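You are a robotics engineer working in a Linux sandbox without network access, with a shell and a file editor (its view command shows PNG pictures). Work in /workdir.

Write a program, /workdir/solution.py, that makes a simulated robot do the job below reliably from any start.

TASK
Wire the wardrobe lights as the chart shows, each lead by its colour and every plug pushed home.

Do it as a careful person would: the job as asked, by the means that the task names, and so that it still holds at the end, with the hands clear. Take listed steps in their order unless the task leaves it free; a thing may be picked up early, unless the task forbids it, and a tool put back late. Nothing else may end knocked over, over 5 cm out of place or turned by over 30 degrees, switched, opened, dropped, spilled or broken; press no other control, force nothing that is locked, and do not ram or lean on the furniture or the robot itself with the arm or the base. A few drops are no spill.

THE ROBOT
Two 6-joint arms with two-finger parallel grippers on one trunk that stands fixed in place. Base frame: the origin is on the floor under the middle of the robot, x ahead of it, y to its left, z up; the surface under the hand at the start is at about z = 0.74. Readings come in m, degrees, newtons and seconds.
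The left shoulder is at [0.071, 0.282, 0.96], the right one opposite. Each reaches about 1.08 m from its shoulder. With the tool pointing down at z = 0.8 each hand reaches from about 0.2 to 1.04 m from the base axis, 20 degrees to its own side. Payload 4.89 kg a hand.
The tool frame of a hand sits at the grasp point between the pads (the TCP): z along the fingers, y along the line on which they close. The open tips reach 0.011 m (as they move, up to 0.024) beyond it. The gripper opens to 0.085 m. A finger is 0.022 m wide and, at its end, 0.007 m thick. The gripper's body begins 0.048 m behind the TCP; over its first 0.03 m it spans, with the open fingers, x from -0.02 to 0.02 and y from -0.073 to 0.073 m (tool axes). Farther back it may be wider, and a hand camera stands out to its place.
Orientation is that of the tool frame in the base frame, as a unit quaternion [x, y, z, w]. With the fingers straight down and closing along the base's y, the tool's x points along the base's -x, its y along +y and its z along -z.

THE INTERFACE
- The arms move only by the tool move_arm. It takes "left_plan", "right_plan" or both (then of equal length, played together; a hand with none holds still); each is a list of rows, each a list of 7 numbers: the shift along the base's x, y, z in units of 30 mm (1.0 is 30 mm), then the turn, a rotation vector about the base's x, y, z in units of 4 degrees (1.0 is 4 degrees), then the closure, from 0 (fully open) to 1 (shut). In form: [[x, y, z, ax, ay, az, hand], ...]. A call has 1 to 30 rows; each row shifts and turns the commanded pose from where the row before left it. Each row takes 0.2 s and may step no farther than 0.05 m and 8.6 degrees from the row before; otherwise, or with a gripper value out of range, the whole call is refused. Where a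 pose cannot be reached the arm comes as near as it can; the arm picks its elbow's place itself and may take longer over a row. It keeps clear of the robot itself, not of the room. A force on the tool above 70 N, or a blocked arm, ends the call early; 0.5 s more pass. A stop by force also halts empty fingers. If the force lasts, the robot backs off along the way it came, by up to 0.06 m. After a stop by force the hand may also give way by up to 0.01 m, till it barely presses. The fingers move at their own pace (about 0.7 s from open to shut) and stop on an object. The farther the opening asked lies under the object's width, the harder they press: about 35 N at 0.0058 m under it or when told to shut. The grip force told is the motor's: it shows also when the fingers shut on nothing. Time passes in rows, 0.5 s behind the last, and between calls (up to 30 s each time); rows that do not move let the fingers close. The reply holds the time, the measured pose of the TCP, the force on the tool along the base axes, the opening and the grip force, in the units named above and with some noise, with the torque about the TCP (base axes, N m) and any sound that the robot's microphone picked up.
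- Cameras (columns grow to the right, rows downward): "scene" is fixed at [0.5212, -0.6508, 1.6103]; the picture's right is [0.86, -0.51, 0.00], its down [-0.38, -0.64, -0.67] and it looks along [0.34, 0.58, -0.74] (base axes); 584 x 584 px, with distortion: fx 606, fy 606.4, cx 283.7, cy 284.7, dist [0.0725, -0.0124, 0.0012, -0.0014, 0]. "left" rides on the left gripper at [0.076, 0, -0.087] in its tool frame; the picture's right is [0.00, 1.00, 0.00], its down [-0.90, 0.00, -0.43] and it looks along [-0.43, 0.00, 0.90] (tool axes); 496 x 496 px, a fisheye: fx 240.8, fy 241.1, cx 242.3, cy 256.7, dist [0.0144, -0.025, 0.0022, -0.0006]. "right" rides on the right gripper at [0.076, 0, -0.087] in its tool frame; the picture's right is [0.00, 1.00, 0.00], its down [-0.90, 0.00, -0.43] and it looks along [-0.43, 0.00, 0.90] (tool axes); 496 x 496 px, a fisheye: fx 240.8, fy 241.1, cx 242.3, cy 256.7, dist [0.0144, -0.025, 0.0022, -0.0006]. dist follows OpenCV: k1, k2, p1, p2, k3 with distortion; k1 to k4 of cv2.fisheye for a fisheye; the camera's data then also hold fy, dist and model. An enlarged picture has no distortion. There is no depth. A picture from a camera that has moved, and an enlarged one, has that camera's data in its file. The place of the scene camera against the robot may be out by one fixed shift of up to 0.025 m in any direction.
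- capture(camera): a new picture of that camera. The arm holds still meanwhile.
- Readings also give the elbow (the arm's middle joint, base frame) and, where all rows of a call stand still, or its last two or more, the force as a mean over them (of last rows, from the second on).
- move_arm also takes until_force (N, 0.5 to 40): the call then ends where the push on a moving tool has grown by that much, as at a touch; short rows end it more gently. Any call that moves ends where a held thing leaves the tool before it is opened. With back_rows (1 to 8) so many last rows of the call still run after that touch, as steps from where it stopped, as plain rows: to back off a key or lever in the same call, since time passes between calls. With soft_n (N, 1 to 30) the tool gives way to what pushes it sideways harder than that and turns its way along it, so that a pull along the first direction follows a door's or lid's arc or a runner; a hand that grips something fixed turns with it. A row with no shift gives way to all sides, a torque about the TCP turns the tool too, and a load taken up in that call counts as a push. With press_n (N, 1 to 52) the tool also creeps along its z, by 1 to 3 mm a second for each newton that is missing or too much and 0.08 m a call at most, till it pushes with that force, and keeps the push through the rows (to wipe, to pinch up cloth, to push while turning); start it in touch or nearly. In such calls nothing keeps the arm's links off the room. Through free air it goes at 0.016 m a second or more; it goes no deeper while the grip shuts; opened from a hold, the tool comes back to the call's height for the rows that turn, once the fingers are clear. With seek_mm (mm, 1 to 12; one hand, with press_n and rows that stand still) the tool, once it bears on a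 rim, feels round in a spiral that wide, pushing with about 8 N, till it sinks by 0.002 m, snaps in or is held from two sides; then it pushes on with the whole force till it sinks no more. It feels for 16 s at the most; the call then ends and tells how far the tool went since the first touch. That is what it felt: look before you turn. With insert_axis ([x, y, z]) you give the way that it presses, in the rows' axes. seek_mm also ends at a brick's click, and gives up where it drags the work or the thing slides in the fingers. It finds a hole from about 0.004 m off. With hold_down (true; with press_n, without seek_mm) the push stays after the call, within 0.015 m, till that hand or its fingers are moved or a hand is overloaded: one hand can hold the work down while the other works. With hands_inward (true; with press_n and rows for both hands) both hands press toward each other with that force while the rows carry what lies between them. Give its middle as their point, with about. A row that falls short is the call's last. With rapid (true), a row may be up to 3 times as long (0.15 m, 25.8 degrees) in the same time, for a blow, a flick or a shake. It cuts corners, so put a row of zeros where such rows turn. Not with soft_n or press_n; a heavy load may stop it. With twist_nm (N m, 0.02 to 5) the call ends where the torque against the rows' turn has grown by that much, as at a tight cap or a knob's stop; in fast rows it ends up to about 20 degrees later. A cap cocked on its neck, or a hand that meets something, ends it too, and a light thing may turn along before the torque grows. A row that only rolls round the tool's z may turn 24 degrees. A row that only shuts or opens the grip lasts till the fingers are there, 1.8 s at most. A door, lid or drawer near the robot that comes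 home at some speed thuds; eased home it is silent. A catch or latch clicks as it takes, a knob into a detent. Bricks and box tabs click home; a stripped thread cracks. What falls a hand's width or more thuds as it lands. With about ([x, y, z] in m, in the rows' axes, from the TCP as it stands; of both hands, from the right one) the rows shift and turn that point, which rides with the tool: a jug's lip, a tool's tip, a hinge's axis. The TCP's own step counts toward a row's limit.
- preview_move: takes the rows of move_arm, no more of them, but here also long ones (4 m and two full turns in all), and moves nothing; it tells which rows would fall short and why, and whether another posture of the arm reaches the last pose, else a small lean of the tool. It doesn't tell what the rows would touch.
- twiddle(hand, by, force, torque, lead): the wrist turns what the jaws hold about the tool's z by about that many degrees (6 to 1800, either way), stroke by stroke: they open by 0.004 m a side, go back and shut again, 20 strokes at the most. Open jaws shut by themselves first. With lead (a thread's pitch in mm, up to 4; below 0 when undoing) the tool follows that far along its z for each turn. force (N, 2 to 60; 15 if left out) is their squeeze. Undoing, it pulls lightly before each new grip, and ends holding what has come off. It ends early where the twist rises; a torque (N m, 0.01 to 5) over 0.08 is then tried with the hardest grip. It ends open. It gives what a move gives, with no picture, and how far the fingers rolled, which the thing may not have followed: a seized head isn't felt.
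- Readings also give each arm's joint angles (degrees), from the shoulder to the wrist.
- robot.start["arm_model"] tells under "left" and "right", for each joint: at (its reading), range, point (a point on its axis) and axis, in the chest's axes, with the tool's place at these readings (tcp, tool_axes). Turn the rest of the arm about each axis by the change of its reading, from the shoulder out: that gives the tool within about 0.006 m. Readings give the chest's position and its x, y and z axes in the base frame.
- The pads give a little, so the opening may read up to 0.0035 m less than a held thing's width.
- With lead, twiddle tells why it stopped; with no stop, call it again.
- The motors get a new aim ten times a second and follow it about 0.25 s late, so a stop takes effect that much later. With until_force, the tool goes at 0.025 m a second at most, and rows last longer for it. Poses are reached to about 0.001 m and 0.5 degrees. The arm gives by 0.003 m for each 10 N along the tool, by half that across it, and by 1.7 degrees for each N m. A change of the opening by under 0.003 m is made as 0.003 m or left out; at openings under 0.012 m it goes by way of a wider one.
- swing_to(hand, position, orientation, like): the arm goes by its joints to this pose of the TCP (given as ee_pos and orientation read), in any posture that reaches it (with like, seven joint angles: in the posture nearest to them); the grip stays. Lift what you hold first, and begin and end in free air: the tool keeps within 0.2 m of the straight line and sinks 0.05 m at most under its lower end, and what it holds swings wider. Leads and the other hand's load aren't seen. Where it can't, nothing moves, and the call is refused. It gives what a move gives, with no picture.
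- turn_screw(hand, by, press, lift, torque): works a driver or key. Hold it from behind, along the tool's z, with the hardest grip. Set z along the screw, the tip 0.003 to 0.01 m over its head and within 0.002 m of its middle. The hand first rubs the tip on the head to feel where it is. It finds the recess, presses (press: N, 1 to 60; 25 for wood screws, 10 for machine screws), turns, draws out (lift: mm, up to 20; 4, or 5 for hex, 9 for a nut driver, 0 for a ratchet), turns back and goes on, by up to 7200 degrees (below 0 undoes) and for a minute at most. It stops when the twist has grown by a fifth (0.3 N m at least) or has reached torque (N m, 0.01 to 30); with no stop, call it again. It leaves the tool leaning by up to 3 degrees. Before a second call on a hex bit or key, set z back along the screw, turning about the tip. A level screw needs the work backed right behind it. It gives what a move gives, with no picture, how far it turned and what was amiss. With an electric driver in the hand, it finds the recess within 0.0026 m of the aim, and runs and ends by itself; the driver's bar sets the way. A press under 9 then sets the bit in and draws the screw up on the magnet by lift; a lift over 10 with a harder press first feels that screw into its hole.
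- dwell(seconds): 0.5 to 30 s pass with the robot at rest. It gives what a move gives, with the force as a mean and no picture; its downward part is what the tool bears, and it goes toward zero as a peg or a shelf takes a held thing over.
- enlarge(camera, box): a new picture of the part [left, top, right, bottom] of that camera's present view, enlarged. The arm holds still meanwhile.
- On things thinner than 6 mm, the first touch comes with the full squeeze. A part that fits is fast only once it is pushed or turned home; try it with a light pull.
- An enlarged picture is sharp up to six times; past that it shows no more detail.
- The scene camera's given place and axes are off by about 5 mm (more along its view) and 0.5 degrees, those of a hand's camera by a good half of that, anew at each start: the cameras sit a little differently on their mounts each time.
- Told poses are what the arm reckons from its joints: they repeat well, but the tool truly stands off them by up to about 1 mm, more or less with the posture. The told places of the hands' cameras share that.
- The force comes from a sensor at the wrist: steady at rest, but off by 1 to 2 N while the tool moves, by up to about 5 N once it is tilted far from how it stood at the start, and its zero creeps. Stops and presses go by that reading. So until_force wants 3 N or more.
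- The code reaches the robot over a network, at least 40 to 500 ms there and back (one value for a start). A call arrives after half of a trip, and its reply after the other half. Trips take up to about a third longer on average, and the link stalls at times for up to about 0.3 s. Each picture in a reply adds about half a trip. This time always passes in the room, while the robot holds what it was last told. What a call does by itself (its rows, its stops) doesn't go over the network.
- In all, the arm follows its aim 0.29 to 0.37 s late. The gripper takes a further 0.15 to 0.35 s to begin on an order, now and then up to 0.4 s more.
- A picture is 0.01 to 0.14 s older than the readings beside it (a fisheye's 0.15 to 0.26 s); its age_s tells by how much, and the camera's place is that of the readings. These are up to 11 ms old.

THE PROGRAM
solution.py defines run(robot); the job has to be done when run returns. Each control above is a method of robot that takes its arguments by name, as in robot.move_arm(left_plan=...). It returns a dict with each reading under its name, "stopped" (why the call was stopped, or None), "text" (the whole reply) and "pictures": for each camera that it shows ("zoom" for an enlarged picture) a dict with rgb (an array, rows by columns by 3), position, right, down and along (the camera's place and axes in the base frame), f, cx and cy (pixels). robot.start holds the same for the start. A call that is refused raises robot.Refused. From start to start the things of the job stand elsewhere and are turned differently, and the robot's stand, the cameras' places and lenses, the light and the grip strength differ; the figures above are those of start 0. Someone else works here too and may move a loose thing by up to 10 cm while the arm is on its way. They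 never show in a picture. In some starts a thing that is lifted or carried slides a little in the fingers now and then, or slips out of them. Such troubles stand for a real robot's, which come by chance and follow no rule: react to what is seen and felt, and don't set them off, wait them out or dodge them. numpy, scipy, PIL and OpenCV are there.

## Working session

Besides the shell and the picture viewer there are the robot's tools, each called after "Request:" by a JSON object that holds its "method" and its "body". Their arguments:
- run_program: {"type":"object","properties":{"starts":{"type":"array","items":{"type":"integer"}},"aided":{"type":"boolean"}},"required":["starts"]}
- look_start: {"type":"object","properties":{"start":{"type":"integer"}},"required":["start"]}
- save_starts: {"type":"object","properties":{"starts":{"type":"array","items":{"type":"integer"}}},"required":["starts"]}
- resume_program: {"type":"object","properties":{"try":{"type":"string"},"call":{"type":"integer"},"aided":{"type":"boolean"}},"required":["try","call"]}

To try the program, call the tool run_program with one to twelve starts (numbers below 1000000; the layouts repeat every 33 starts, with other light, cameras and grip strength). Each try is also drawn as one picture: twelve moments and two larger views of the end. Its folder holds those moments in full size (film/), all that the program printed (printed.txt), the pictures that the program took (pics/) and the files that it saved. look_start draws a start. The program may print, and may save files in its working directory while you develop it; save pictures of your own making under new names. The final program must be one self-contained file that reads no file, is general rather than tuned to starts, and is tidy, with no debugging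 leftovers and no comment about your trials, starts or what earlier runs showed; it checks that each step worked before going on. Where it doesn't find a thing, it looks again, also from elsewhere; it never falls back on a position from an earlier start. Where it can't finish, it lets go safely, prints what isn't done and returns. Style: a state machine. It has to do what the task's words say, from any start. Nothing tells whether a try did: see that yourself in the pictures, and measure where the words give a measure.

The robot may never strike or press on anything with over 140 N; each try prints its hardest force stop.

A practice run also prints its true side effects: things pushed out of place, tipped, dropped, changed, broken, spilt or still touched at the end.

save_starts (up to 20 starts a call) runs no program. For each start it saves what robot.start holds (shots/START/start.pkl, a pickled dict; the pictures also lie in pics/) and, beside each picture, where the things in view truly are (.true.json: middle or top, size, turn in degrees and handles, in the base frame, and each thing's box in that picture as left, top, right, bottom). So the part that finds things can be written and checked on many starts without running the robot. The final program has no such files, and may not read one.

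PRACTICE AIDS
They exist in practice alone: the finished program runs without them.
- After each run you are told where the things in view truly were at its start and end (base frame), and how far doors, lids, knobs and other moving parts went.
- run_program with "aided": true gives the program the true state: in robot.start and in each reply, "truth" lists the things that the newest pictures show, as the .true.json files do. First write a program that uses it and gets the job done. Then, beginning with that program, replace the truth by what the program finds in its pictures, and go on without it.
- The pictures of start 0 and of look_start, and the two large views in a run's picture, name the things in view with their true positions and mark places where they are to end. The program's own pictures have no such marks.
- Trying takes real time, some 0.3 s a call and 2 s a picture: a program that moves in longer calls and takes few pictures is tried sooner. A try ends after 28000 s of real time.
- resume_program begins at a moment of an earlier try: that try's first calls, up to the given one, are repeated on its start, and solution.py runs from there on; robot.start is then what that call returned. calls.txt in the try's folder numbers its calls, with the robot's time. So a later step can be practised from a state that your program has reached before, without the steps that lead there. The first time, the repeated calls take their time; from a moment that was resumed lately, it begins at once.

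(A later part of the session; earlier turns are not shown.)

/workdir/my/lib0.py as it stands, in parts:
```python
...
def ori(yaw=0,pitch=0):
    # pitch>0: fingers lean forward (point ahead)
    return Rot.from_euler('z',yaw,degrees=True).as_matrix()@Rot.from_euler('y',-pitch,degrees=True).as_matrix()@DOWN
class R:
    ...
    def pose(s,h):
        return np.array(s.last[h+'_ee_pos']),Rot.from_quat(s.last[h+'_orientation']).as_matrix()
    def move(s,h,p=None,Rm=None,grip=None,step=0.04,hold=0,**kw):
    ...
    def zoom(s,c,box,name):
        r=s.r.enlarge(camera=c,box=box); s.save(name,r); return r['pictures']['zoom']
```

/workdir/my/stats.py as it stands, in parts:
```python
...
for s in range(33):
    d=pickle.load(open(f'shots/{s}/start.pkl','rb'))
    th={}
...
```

Request:
{"method": "run_program", "body": {"starts": [0], "aided": true}}

```text
start 0: the program ran to its end; ended at 10 s after 11 calls; force stops 0; side effects: none; picture: runs/003_start0/film.png
truly, at the start (base frame, m): red lead middle [0.796, 0.483, 0.743]; red plug middle [0.888, 0.577, 0.746], turned -78.0 degrees; red plug middle [0.919, 0.437, 0.746], turned -78.0 degrees; black lead middle [0.668, 0.406, 0.743]; black plug middle [0.787, 0.463, 0.747], turned -98.0 degrees; black plug middle [0.768, 0.32, 0.746], turned -98.0 degrees; yellow lead middle [0.592, -0.195, 0.741]; yellow plug middle [0.717, -0.152, 0.746], turned -104.0 degrees; yellow plug middle [0.682, -0.292, 0.746], turned -104.0 degrees; blue lead middle [0.871, -0.404, 0.743]; blue plug middle [0.951, -0.3, 0.746], turned -71.0 degrees; blue plug middle [0.999, -0.436, 0.746], turned -71.0 degrees
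truly, at the end (base frame, m): red lead middle [0.796, 0.483, 0.743]; red plug middle [0.888, 0.577, 0.746], turned -78.0 degrees; red plug middle [0.919, 0.437, 0.746], turned -78.0 degrees; black lead middle [0.668, 0.406, 0.743]; black plug middle [0.787, 0.463, 0.747], turned -98.0 degrees; black plug middle [0.768, 0.32, 0.746], turned -98.0 degrees; yellow lead middle [0.592, -0.195, 0.741]; yellow plug middle [0.717, -0.152, 0.746], turned -104.0 degrees; yellow plug middle [0.682, -0.292, 0.746], turned -104.0 degrees; blue lead middle [0.871, -0.404, 0.743]; blue plug middle [0.951, -0.3, 0.746], turned -71.0 degrees; blue plug middle [0.999, -0.436, 0.746], turned -71.0 degrees
190.0]
chest position: [0.0001, 0.0001, 0.9602]
chest axes: [[1.0, 0.0001, 0.0], [-0.0001, 1.0, -0.0001], [0.0, 0.0001, 1.0]]
dict_keys(['stopped', 'text', 'clock', 'left_ee_pos', 'left_orientation', 'left_wrist_force', 'left_ft_torque', 'left_grip_width', 'left_finger_force', 'left_joint angles', 'left_elbow', 'right_ee_pos', 'right_orientation', 'right_wrist_force', 'right_ft_torque', 'right_grip_width', 'right_finger_force', 'right_joint angles', 'right_elbow', "right joints allow a turn about the tool's z of", 'chest position', 'chest axes', 'truth', 'pictures'])
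dict_keys([])
clock: 4.3
left_ee_pos: [0.5372, 0.323, 1.0231]
left_orientation: [0.0, 1.0, 0.0, -0.001]
left_wrist_force: [0.3, -0.1, -0.3]
left_ft_torque: [0.01, 0.03, 0.0]
left_grip_width: 0.0851
left_finger_force: 0.0
left_joint angles: [-4.5, -0.7, 0.0, 108.5, 107.8, 90.0, -4.5]
left_elbow: [0.056, 0.4131, 1.3851]
right_ee_pos: [0.7407, -0.0005, 0.8295]
right_orientation: [-0.002, 0.965, 0.0, 0.261]
right_wrist_force: [0.2, -1.6, 0.7]
right_ft_torque: [0.19, 0.04, 0.14]
right_grip_width: 0.0851
right_finger_force: 0.0
right_joint angles: [25.8, 46.1, 0.0, 86.0, 159.8, 102.7, 22.4]
right_elbow: [0.3321, -0.2799, 1.2552]
right joints allow a turn about the tool's z of: [150.0, -190.0]
chest position: [0.0001, 0.0, 0.9602]
chest axes: [[1.0, 0.0, 0.0], [0.0, 1.0, 0.0], [0.0, 0.0, 1.0]]
{'position': array([ 0.6305, -0.0013,  0.8657]), 'right': array([-0.0056,  1.    , -0.    ]), 'down': array([0.5619, 0.0032, 0.8272]), 'along': array([ 0.8272,  0.0046, -0.5619]), 'f': 386.6, 'cx': 233.5, 'cy': 269.3, 'age_s': 0.2, 'rgb': (496, 496, 3)}
dict_keys(['position', 'right', 'down', 'along', 'f', 'cx', 'cy', 'age_s', 'rgb'])
clock: 9.9
left_ee_pos: [0.5372, 0.323, 1.0231]
left_orientation: [0.0, 1.0, 0.0, -0.001]
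left_wrist_force: [-0.1, -0.1, 0.0]
left_mean force: [-0.22, -0.18, 0.01]
left_ft_torque: [0.03, -0.02, 0.0]
left_grip_width: 0.0851
left_finger_force: 0.1
left_joint angles: [-4.5, -0.7, 0.0, 108.5, 107.7, 90.0, -4.5]
left_elbow: [0.056, 0.4131, 1.3851]
right_ee_pos: [0.7, -0.1495, 0.8301]
right_orientation: [0.121, 0.993, 0.0, 0.001]
right_wrist_force: [-0.2, -0.1, 0.0]
right_mean force: [-0.07, -0.03, -0.03]
right_ft_torque: [0.03, -0.03, 0.0]
right_grip_width: 0.0851
right_finger_force: 0.0
right_joint angles: [11.8, 37.7, 0.0, 87.2, 125.0, 90.0, 25.7]
right_elbow: [0.313, -0.36, 1.2959]
chest position: [0.0001, 0.0, 0.9602]
chest axes: [[1.0, 0.0, 0.0], [0.0, 1.0, 0.0], [0.0, 0.0, 1.0]]
```

```bash
cd /workdir; ls -R runs/003_start0; cat runs/003_start0/calls.txt; cat runs/003_start0/pics/*zoom*.json
```

```text
runs/003_start0:
a.pkl
b.pkl
bz.pkl
bz2.pkl
bz3.pkl
c.pkl
calls.txt
cz.pkl
film
film.png
pics
printed.txt
solution.py

runs/003_start0/film:
00_0s.png
01_0s.png
02_0s.png
03_5s.png
04_5s.png
05_5s.png
06_5s.png
07_5s.png
08_5s.png
09_10s.png
10_10s.png
11_10s.png

runs/003_start0/pics:
000_left.json
000_left.png
000_right.json
000_right.png
000_scene.json
000_scene.png
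002_right.json
002_right.png
004_right.json
004_right.png
005_zoom.json
005_zoom.png
006_zoom.json
006_zoom.png
008_zoom.json
008_zoom.png
010_right.json
010_right.png
011_zoom.json
011_zoom.png
1 2.2 s move_arm
2 2.4 s capture
3 4.3 s move_arm
4 4.5 s capture
5 4.8 s enlarge
6 5.1 s enlarge
7 5.5 s enlarge
8 7.5 s move_arm
9 7.7 s capture
10 8.0 s enlarge
11 9.9 s dwell
{"position": [0.6305, -0.0013, 0.8657], "right": [-0.0056, 1.0, -0.0], "down": [0.5619, 0.0032, 0.8272], "along": [0.8272, 0.0046, -0.5619], "f": 386.6, "cx": 233.5, "cy": 269.3, "age_s": 0.2}{"position": [0.6305, -0.0014, 0.8658], "right": [-0.0056, 1.0, -0.0], "down": [0.5619, 0.0032, 0.8271], "along": [0.8271, 0.0046, -0.562], "f": 115.6, "cx": 247.8, "cy": 247.8, "age_s": 0.197}{"position": [0.6305, -0.0014, 0.8659], "right": [-0.0056, 1.0, -0.0001], "down": [0.5619, 0.0032, 0.8271], "along": [0.8271, 0.0045, -0.5619], "f": 115.6, "cx": 247.8, "cy": 247.8, "age_s": 0.203}{"position": [0.6247, -0.1312, 0.9166], "right": [0.2387, 0.9711, 0.0012], "down": [0.8758, -0.2158, 0.4318], "along": [0.4196, -0.102, -0.902], "f": 900.3, "cx": 223.9, "cy": 143.6, "age_s": 0.196}
```

View /workdir/runs/003_start0/film.png

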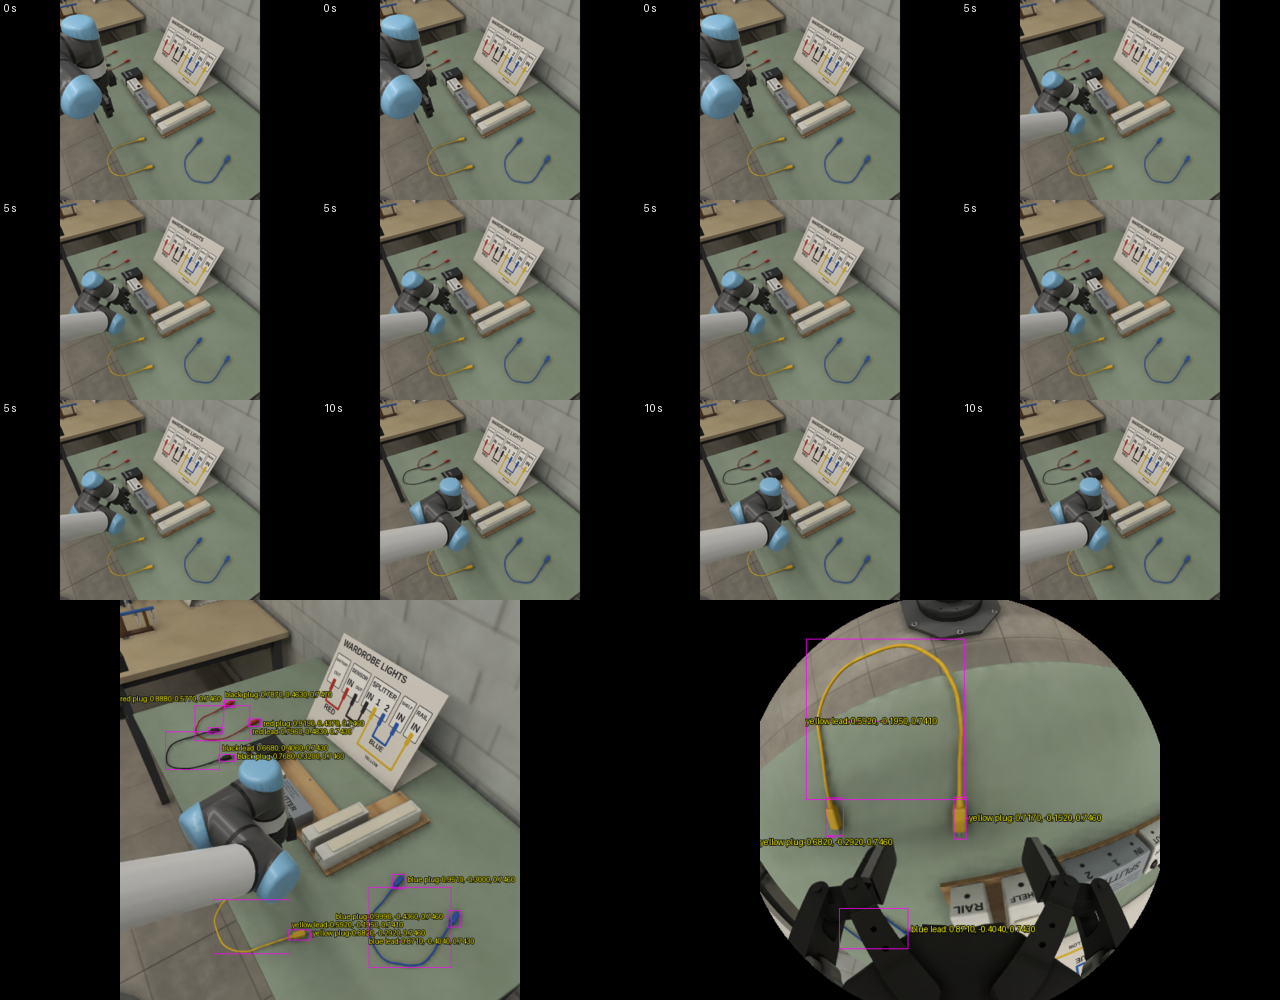

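```bash
cd /workdir; cat > my/m.py <<'E'
import sys,cv2,numpy as np
# usage: m.py out cols scale files...
out=sys.argv[1];c=int(sys.argv[2]);sc=float(sys.argv[3]);fs=sys.argv[4:]
ims=[cv2.imread(f) for f in fs]
H=max(i.shape[0] for i in ims);W=max(i.shape[1] for i in ims)
o=[]
for f,i in zip(fs,ims):
    a=np.zeros((H,W,3),np.uint8);a[:i.shape[0],:i.shape[1]]=i
    a=cv2.resize(a,None,fx=sc,fy=sc,interpolation=cv2.INTER_CUBIC if sc>1 else cv2.INTER_AREA)
    cv2.putText(a,'/'.join(f.split('/')[-3:])[-40:].replace('/pics',''),(3,14),0,0.45,(0,255,255),1);o.append(a)
while len(o)%c:o.append(o[0]*0)
cv2.imwrite(out,np.vstack([np.hstack(o[i:i+c]) for i in range(0,len(o),c)]))
E
P=runs/003_start0/pics; python3 my/m.py my/v.png 3 1.2 $P/002_right.png $P/004_right.png $P/005_zoom.png $P/006_zoom.png $P/010_right.png $P/011_zoom.png
```

```text
(no output)
```

View /workdir/my/v.png

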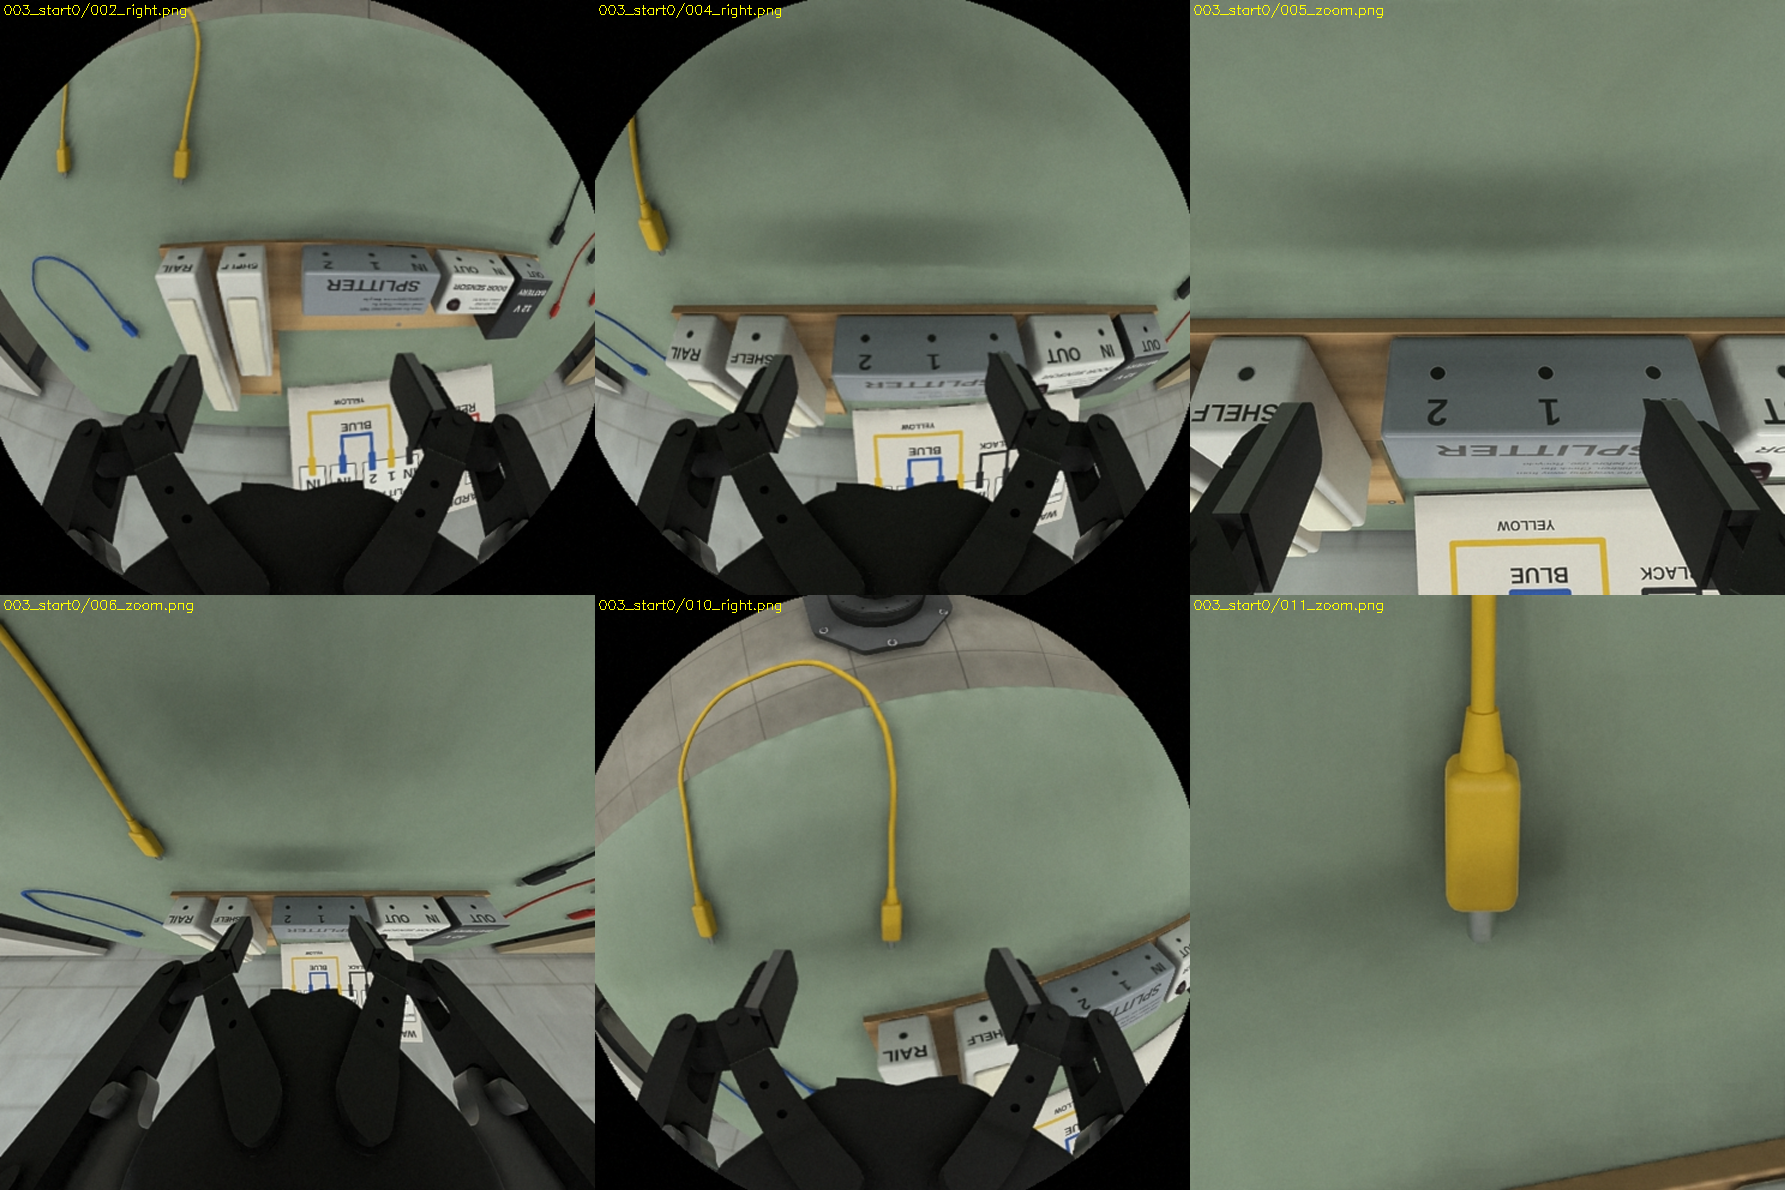

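```bash
cd /workdir; cat > my/cam.py <<'E'
import numpy as np, cv2, pickle
class Cam:
    def __init__(s,p):
        s.rgb=p['rgb']; s.pos=np.array(p['position'],float)
        A=np.array([p['right'],p['down'],p['along']],float); u,_,v=np.linalg.svd(A); s.A=u@v
        s.f=p['f']; s.fy=p.get('fy',p['f']); s.cx=p['cx']; s.cy=p['cy']; s.model=p.get('model'); s.dist=np.array(p.get('dist',[0]*5),float)
    def proj(s,P):
        q=(np.asarray(P,float)-s.pos)@s.A.T; x,y,z=q[...,0],q[...,1],q[...,2]
        if s.model=='fisheye':
            r=np.hypot(x,y)+1e-12; t=np.arctan2(r,z); k=s.dist; t2=t*t
            d=t*(1+t2*(k[0]+t2*(k[1]+t2*(k[2]+t2*k[3]))))/r; a,b=x*d,y*d
        else:
            a,b=x/z,y/z
            if s.model:
                k1,k2,p1,p2,k3=s.dist; r2=a*a+b*b; g=1+r2*(k1+r2*(k2+r2*k3))
                a,b=a*g+2*p1*a*b+p2*(r2+2*a*a), b*g+p1*(r2+2*b*b)+2*p2*a*b
        return np.stack([a*s.f+s.cx,b*s.fy+s.cy],-1)
    def ray(s,uv):
        uv=np.asarray(uv,float); a=(uv[...,0]-s.cx)/s.f; b=(uv[...,1]-s.cy)/s.fy
        if s.model=='fisheye':
            r=np.hypot(a,b)+1e-12; t=r.copy(); k=s.dist
            for _ in range(20):
                t2=t*t; t=r/(1+t2*(k[0]+t2*(k[1]+t2*(k[2]+t2*k[3]))))
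            q=np.stack([a/r*np.sin(t),b/r*np.sin(t),np.cos(t)],-1)
        else:
            if s.model:
                k1,k2,p1,p2,k3=s.dist;a0,b0=a,b
                for _ in range(10):
                    r2=a*a+b*b; g=1+r2*(k1+r2*(k2+r2*k3))
                    a,b=(a0-2*p1*a*b-p2*(r2+2*a*a))/g,(b0-p1*(r2+2*b*b)-2*p2*a*b)/g
            q=np.stack([a,b,np.ones_like(a)],-1); q/=np.linalg.norm(q,axis=-1,keepdims=True)
        return q@s.A
    def atz(s,uv,z):
        d=s.ray(uv); return s.pos+d*((z-s.pos[2])/d[...,2])[...,None]
    def top(s,x0,x1,y0,y1,z,res):
        X,Y=np.meshgrid(np.arange(x1,x0,-res),np.arange(y1,y0,-res),indexing='ij')
        uv=s.proj(np.stack([X,Y,X*0+z],-1)).astype(np.float32)
        return cv2.remap(s.rgb,uv[...,0],uv[...,1],cv2.INTER_LINEAR)
def tri(cams,uvs):
    M=np.zeros((3,3));b=np.zeros(3)
    for c,uv in zip(cams,uvs):
        d=c.ray(uv);Q=np.eye(3)-np.outer(d,d);M+=Q;b+=Q@c.pos
    return np.linalg.solve(M,b)
def load(f,c=None):
    p=pickle.load(open(f,'rb'))['pictures']
    return Cam(p[c] if c else list(p.values())[0])
E
cat > my/t1.py <<'E'
import sys; sys.path.insert(0,'my')
from cam import *
a=load('runs/003_start0/a.pkl');b=load('runs/003_start0/b.pkl')
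A=np.array([(180,257),(241,254),(324,254),(371,254),(414,255),(460,258),(492,260),(528,265)])/1.2
B=(np.array([(690,337),(755,337),(864,338),(931,338),(993,337),(1061,334),(1101,332),(1144,330)])-[595,0])/1.2
def ref(c,uv):
    g=c.rgb.astype(float).mean(2);u,v=np.round(uv).astype(int);w=g[v-4:v+5,u-4:u+5];w=np.clip(np.median(w)*0.8-w,0,None)
    yy,xx=np.mgrid[-4:5,-4:5];return np.array([u+(w*xx).sum()/w.sum(),v+(w*yy).sum()/w.sum()])
for p,q in zip(A,B):
    p=ref(a,p);q=ref(b,q);P=tri([a,b],[p,q]);print(P.round(4),(a.proj(P)-p).round(2),(b.proj(P)-q).round(2))
z=load('runs/003_start0/cz.pkl')
for n,uv,h in [('tip',(1481,943),.7465),('front top',(1481,911),.753),('rear top',(1481,785),.753),('rear bot',(1481,753),.74),('relief end',(1482,708),.7465),('L',(1446,850),.753),('R',(1519,850),.753)]:
    print(n,z.atz((np.array(uv)-[1190,595])/1.2,h).round(4))
ims=[]
for s in range(33):
    d=pickle.load(open(f'shots/{s}/start.pkl','rb'))
    im=Cam(d['pictures']['scene']).top(0.45,1.35,-0.7,0.7,0.748,0.003)[...,::-1].copy()
    for x in (0.6,0.8,1.0,1.2): cv2.line(im,(0,int((1.35-x)/.003)),(500,int((1.35-x)/.003)),(255,255,0),1)
    cv2.line(im,(233,0),(233,300),(255,255,0),1)
    cv2.putText(im,str(s),(5,25),0,0.9,(0,255,255),2);ims.append(im)
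ims+=[ims[0]*0]*3
cv2.imwrite('my/v.png',np.vstack([np.hstack(ims[i:i+4]) for i in range(0,20,4)]))
E
python3 my/t1.py
```

```text
[ 0.8093 -0.163   0.7708] [0.19 0.16] [-0.25 -0.16]
[ 0.8097 -0.0985  0.7697] [0.22 0.14] [-0.3  -0.16]
[ 0.8091 -0.0154  0.7696] [0.38 0.15] [-0.54 -0.21]
[0.8087 0.0314 0.7696] [0.4  0.09] [-0.56 -0.16]
[0.8084 0.0782 0.7695] [0.29 0.02] [-0.41 -0.07]
[0.808  0.1358 0.7695] [ 0.29 -0.04] [-0.4  -0.02]
[0.8079 0.1855 0.7692] [ 0.13 -0.03] [-0.18  0.01]
[0.8078 0.2552 0.7688] [ 0.05 -0.02] [-0.07  0.01]
tip [ 0.7406 -0.1551  0.7465]
front top [ 0.7295 -0.1526  0.753 ]
rear top [ 0.7049 -0.1468  0.753 ]
rear bot [ 0.705  -0.1466  0.74  ]
relief end [ 0.6939 -0.1439  0.7465]
L [ 0.7158 -0.1557  0.753 ]
R [ 0.7188 -0.1433  0.753 ]
```

View /workdir/my/v.png

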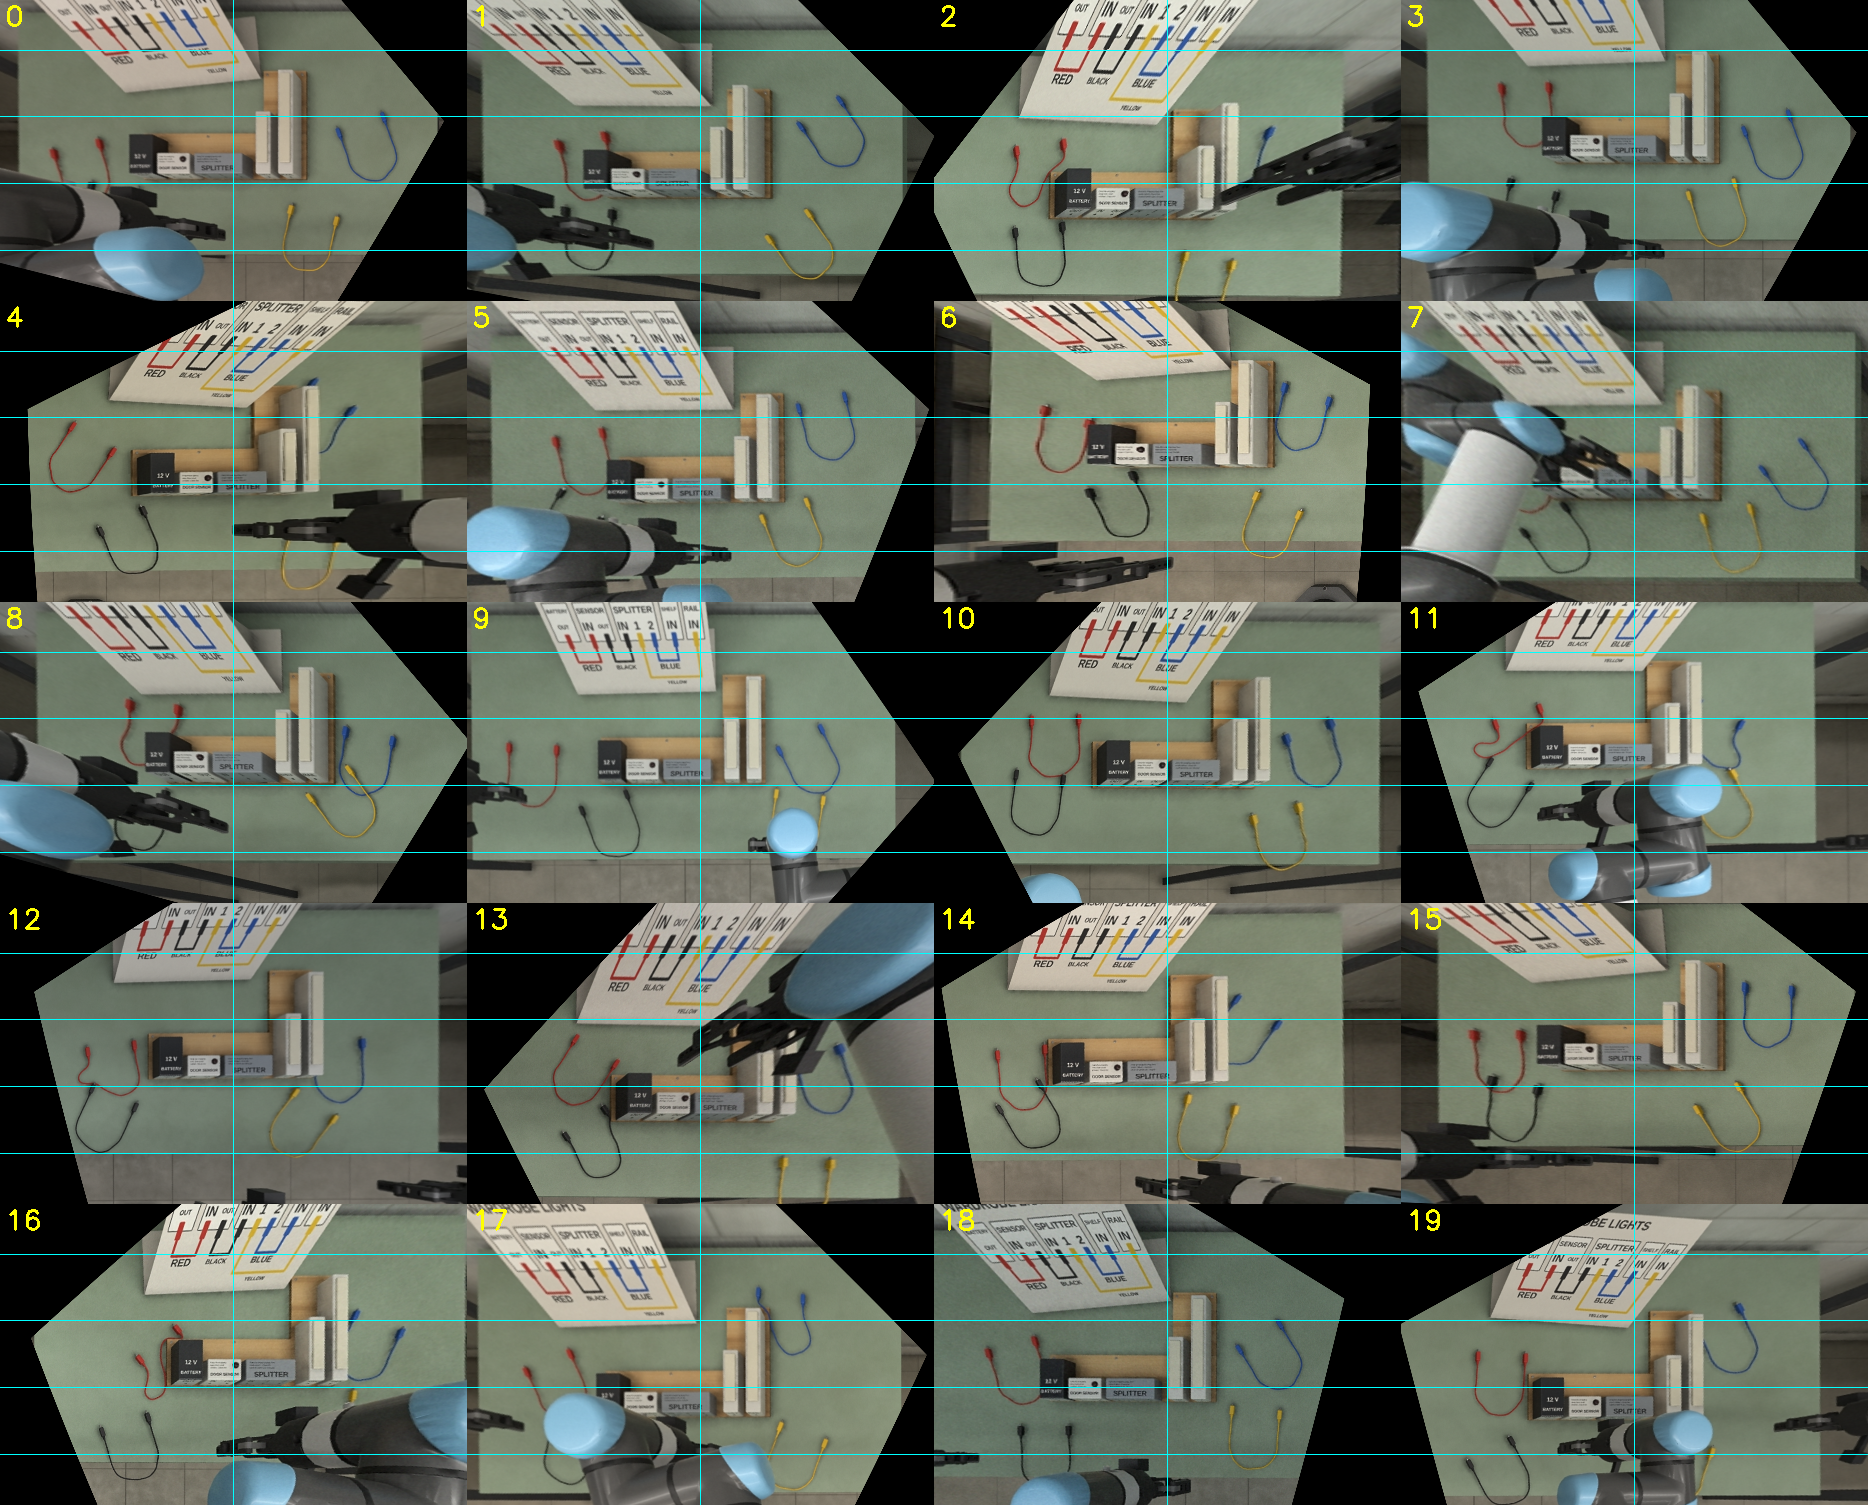

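```bash
cd /workdir; cat my/lib0.py > solution.py; cat >> solution.py <<'E'
def show(t,x,h='right'):
    print(t,x['clock'],x[h+'_ee_pos'],x[h+'_orientation'],'F',x[h+'_wrist_force'],x.get(h+'_mean force'),'T',x[h+'_ft_torque'],'w',x[h+'_grip_width'],x[h+'_finger_force'],x['stopped'],[l for l in x['text'].split('\n') if not l.startswith(('left_','right_','chest','clock','right joints'))])
def tr(x,n='yellow plug'):
    print('   ',[(t['centre'],t['yaw'],t['tilt']) for t in x['truth'] if t['name']==n])
def run(robot):
    r=R(robot);h='right'
    pitch=20
    Rg=ori(-14,pitch); ax=np.array([np.cos(np.radians(-14)),np.sin(np.radians(-14)),0])
    c=np.array([0.717,-0.152,0.7465])-0.003*ax
    off=np.array([0,0,0.0210])
    p=c-Rg@off
    show('over',r.move(h,p+[0,0,0.05],Rg,grip=0.6,hold=2))
    r.zoom(h,[186,220,310,344],'z0')
    show('down',r.move(h,p,Rg,step=0.01,hold=2))
    r.zoom(h,[186,220,310,344],'z1')
    show('shut',r.move(h,grip=1))
    show('shut',r.move(h,grip=1,hold=2))
    r.zoom(h,[186,220,310,344],'z2')
    show('lift',r.move(h,p+[0,0,0.04],Rg,step=0.01,hold=2))
    r.zoom(h,[186,220,310,344],'z3')
    tr(robot.capture(camera=h))
    S=np.array([0.8093,-0.163,0.7700])
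    Ri=ori(0,pitch)
    pi=S-[0.027,0,0]-Ri@off
    show('pre',r.move(h,pi-[0.010,0,0],Ri,step=0.02,hold=2))
    r.zoom(h,[186,220,310,344],'z4')
    r.zoom(h,[206,250,280,324],'z4b')
    tr(robot.capture(camera=h))
    show('touch',r.move(h,pi+[0.012,0,0],Ri,step=0.002,until_force=5))
    show('dw',robot.dwell(seconds=0.5))
    r.zoom(h,[186,220,310,344],'z5')
    tr(robot.capture(camera=h))
    x=robot.move_arm(right_plan=[[0,0,0,0,0,0,1]]*5,press_n=25,seek_mm=4,insert_axis=[1,0,0]); r.last=x
    show('seek',x)
    r.zoom(h,[186,220,310,344],'z6')
    tr(robot.capture(camera=h))
    show('open',r.move(h,grip=0.7))
    r.zoom(h,[186,220,310,344],'z7')
    p0,_=r.pose(h)
    show('up',r.move(h,p0+[-0.01,0,0.05],Ri,step=0.02,hold=2))
    r.zoom(h,[186,220,310,344],'z8')
    tr(robot.capture(camera=h))
    robot.capture(camera='scene')
E
```

```text
(no output)
```

Request:
{"method": "run_program", "body": {"starts": [0], "aided": true}}

```text
start 0: the program ran to its end; ended at 36 s after 27 calls; force stops 0; side effects: none; picture: runs/004_start0/film.png
truly, at the start (base frame, m): red lead middle [0.796, 0.483, 0.743]; red plug middle [0.888, 0.577, 0.746], turned -78.0 degrees; red plug middle [0.919, 0.437, 0.746], turned -78.0 degrees; black lead middle [0.668, 0.406, 0.743]; black plug middle [0.787, 0.463, 0.747], turned -98.0 degrees; black plug middle [0.768, 0.32, 0.746], turned -98.0 degrees; yellow lead middle [0.592, -0.195, 0.741]; yellow plug middle [0.717, -0.152, 0.746], turned -104.0 degrees; yellow plug middle [0.682, -0.292, 0.746], turned -104.0 degrees; blue lead middle [0.871, -0.404, 0.743]; blue plug middle [0.951, -0.3, 0.746], turned -71.0 degrees; blue plug middle [0.999, -0.436, 0.746], turned -71.0 degrees
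truly, at the end (base frame, m): red lead middle [0.796, 0.483, 0.743]; red plug middle [0.888, 0.577, 0.746], turned -78.0 degrees; red plug middle [0.919, 0.437, 0.746], turned -78.0 degrees; black lead middle [0.668, 0.406, 0.743]; black plug middle [0.787, 0.463, 0.747], turned -98.0 degrees; black plug middle [0.768, 0.32, 0.746], turned -98.0 degrees; yellow lead middle [0.636, -0.197, 0.75]; yellow plug middle [0.792, -0.165, 0.771], turned -90.0 degrees; yellow plug middle [0.682, -0.292, 0.746], turned -102.0 degrees; blue lead middle [0.871, -0.404, 0.743]; blue plug middle [0.951, -0.3, 0.746], turned -71.0 degrees; blue plug middle [0.999, -0.436, 0.746], turned -71.0 degrees
0.1 None []
down 5.7 [0.7068, -0.1496, 0.7659] [0.121, 0.977, -0.02, 0.172] F [0.1, -0.6, 0.7] [0.23, -0.64, 0.69] T [0.08, 0.04, 0.04] w 0.0344 0.0 None []
shut 7.7 [0.7068, -0.1497, 0.7664] [0.121, 0.977, -0.021, 0.172] F [0.0, -1.0, 2.1] [0.09, -0.94, 1.52] T [0.06, 0.03, 0.01] w 0.0128 35.1 None []
shut 9.2 [0.7067, -0.1496, 0.7664] [0.121, 0.977, -0.021, 0.172] F [0.5, -0.9, 2.1] [0.35, -0.97, 2.16] T [0.08, 0.05, 0.03] w 0.0128 34.9 None []
lift 11.6 [0.7078, -0.1498, 0.8063] [0.115, 0.978, -0.024, 0.171] F [0.5, -1.1, -0.2] [0.12, -1.08, 0.02] T [0.16, 0.08, 0.06] w 0.0128 34.8 None []
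    [([0.718, -0.152, 0.786], -103.0, 90), ([0.682, -0.292, 0.746], -104.0, 90)]
pre 14.4 [0.7645, -0.1629, 0.7894] [0.004, 0.984, -0.001, 0.176] F [-0.5, -1.0, 0.9] [-0.03, -1.03, 0.73] T [0.14, 0.0, 0.06] w 0.0128 34.6 None []
    [([0.775, -0.163, 0.77], -90.0, 90), ([0.682, -0.292, 0.746], -102.0, 90)]
touch 18.0 [0.7769, -0.1635, 0.7891] [0.0, 0.985, 0.002, 0.173] F [0.4, -2.2, 0.8] None T [0.09, 0.04, 0.01] w 0.0128 34.7 stopped in row 9 (right hand): the force on the tool changed by as much as was asked; the commanded pose now lies on the row's line, as far along as the tool got ["stopped in row 9 (right hand): the force on the tool changed by as much as was asked; the commanded pose now lies on the row's line, as far along as the tool got"]
dw 19.2 [0.7766, -0.1632, 0.789] [0.0, 0.985, 0.003, 0.173] F [0.3, -1.6, 0.6] [0.45, -1.84, 0.58] T [0.1, 0.03, 0.02] w 0.0128 35.2 None []
    [([0.787, -0.163, 0.769], -90.0, 90), ([0.682, -0.292, 0.746], -102.0, 90)]
seek 30.8 [0.7851, -0.165, 0.7937] [0.0, 0.995, -0.002, 0.099] F [-2.1, -0.3, 0.6] [-11.29, -2.35, 0.94] T [0.09, -0.04, 0.09] w 0.0128 35.2 stopped in row 5 (right hand): it sank and bears again, or is held from two sides; the commanded pose is now the measured one ['the right tool went since the first touch: [0.0084, -0.0019, 0.0044]', 'stopped in row 5 (right hand): it sank and bears again, or is held from two sides; the commanded pose is now the measured one']
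    [([0.792, -0.165, 0.773], -90.0, 82), ([0.682, -0.292, 0.746], -102.0, 90)]
open 32.9 [0.785, -0.165, 0.7936] [0.0, 0.995, -0.003, 0.101] F [0.0, -0.5, 0.6] [-0.29, -0.58, 0.37] T [0.05, 0.01, 0.02] w 0.0259 0.2 None []
up 35.1 [0.7759, -0.1649, 0.8436] [0.001, 0.985, 0.001, 0.172] F [-0.3, -0.9, 0.0] [-0.41, -1.06, 0.45] T [0.12, -0.06, 0.02] w 0.0259 0.0 None []
    [([0.792, -0.165, 0.771], -90.0, 87), ([0.682, -0.292, 0.746], -102.0, 90)]
```

```bash
cd /workdir; D=$(ls -d runs/* | tail -1); cat $D/printed.txt; python3 my/m.py my/v.png 4 0.9 $D/pics/*zoom.png $(ls $D/pics/*right.png | tail -1) $(ls $D/pics/*scene.png | tail -1)
```

```text
over 2.8 [0.7071, -0.149, 0.8165] [0.121, 0.977, -0.02, 0.172] F [-0.4, -1.3, 0.7] [0.42, -0.93, 0.51] T [0.19, -0.04, 0.07] w 0.0344 0.1 None []
down 5.7 [0.7068, -0.1496, 0.7659] [0.121, 0.977, -0.02, 0.172] F [0.1, -0.6, 0.7] [0.23, -0.64, 0.69] T [0.08, 0.04, 0.04] w 0.0344 0.0 None []
shut 7.7 [0.7068, -0.1497, 0.7664] [0.121, 0.977, -0.021, 0.172] F [0.0, -1.0, 2.1] [0.09, -0.94, 1.52] T [0.06, 0.03, 0.01] w 0.0128 35.1 None []
shut 9.2 [0.7067, -0.1496, 0.7664] [0.121, 0.977, -0.021, 0.172] F [0.5, -0.9, 2.1] [0.35, -0.97, 2.16] T [0.08, 0.05, 0.03] w 0.0128 34.9 None []
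lift 11.6 [0.7078, -0.1498, 0.8063] [0.115, 0.978, -0.024, 0.171] F [0.5, -1.1, -0.2] [0.12, -1.08, 0.02] T [0.16, 0.08, 0.06] w 0.0128 34.8 None []
    [([0.718, -0.152, 0.786], -103.0, 90), ([0.682, -0.292, 0.746], -104.0, 90)]
pre 14.4 [0.7645, -0.1629, 0.7894] [0.004, 0.984, -0.001, 0.176] F [-0.5, -1.0, 0.9] [-0.03, -1.03, 0.73] T [0.14, 0.0, 0.06] w 0.0128 34.6 None []
    [([0.775, -0.163, 0.77], -90.0, 90), ([0.682, -0.292, 0.746], -102.0, 90)]
touch 18.0 [0.7769, -0.1635, 0.7891] [0.0, 0.985, 0.002, 0.173] F [0.4, -2.2, 0.8] None T [0.09, 0.04, 0.01] w 0.0128 34.7 stopped in row 9 (right hand): the force on the tool changed by as much as was asked; the commanded pose now lies on the row's line, as far along as the tool got ["stopped in row 9 (right hand): the force on the tool changed by as much as was asked; the commanded pose now lies on the row's line, as far along as the tool got"]
dw 19.2 [0.7766, -0.1632, 0.789] [0.0, 0.985, 0.003, 0.173] F [0.3, -1.6, 0.6] [0.45, -1.84, 0.58] T [0.1, 0.03, 0.02] w 0.0128 35.2 None []
    [([0.787, -0.163, 0.769], -90.0, 90), ([0.682, -0.292, 0.746], -102.0, 90)]
seek 30.8 [0.7851, -0.165, 0.7937] [0.0, 0.995, -0.002, 0.099] F [-2.1, -0.3, 0.6] [-11.29, -2.35, 0.94] T [0.09, -0.04, 0.09] w 0.0128 35.2 stopped in row 5 (right hand): it sank and bears again, or is held from two sides; the commanded pose is now the measured one ['the right tool went since the first touch: [0.0084, -0.0019, 0.0044]', 'stopped in row 5 (right hand): it sank and bears again, or is held from two sides; the commanded pose is now the measured one']
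    [([0.792, -0.165, 0.773], -90.0, 82), ([0.682, -0.292, 0.746], -102.0, 90)]
open 32.9 [0.785, -0.165, 0.7936] [0.0, 0.995, -0.003, 0.101] F [0.0, -0.5, 0.6] [-0.29, -0.58, 0.37] T [0.05, 0.01, 0.02] w 0.0259 0.2 None []
up 35.1 [0.7759, -0.1649, 0.8436] [0.001, 0.985, 0.001, 0.172] F [-0.3, -0.9, 0.0] [-0.41, -1.06, 0.45] T [0.12, -0.06, 0.02] w 0.0259 0.0 None []
    [([0.792, -0.165, 0.771], -90.0, 87), ([0.682, -0.292, 0.746], -102.0, 90)]
```

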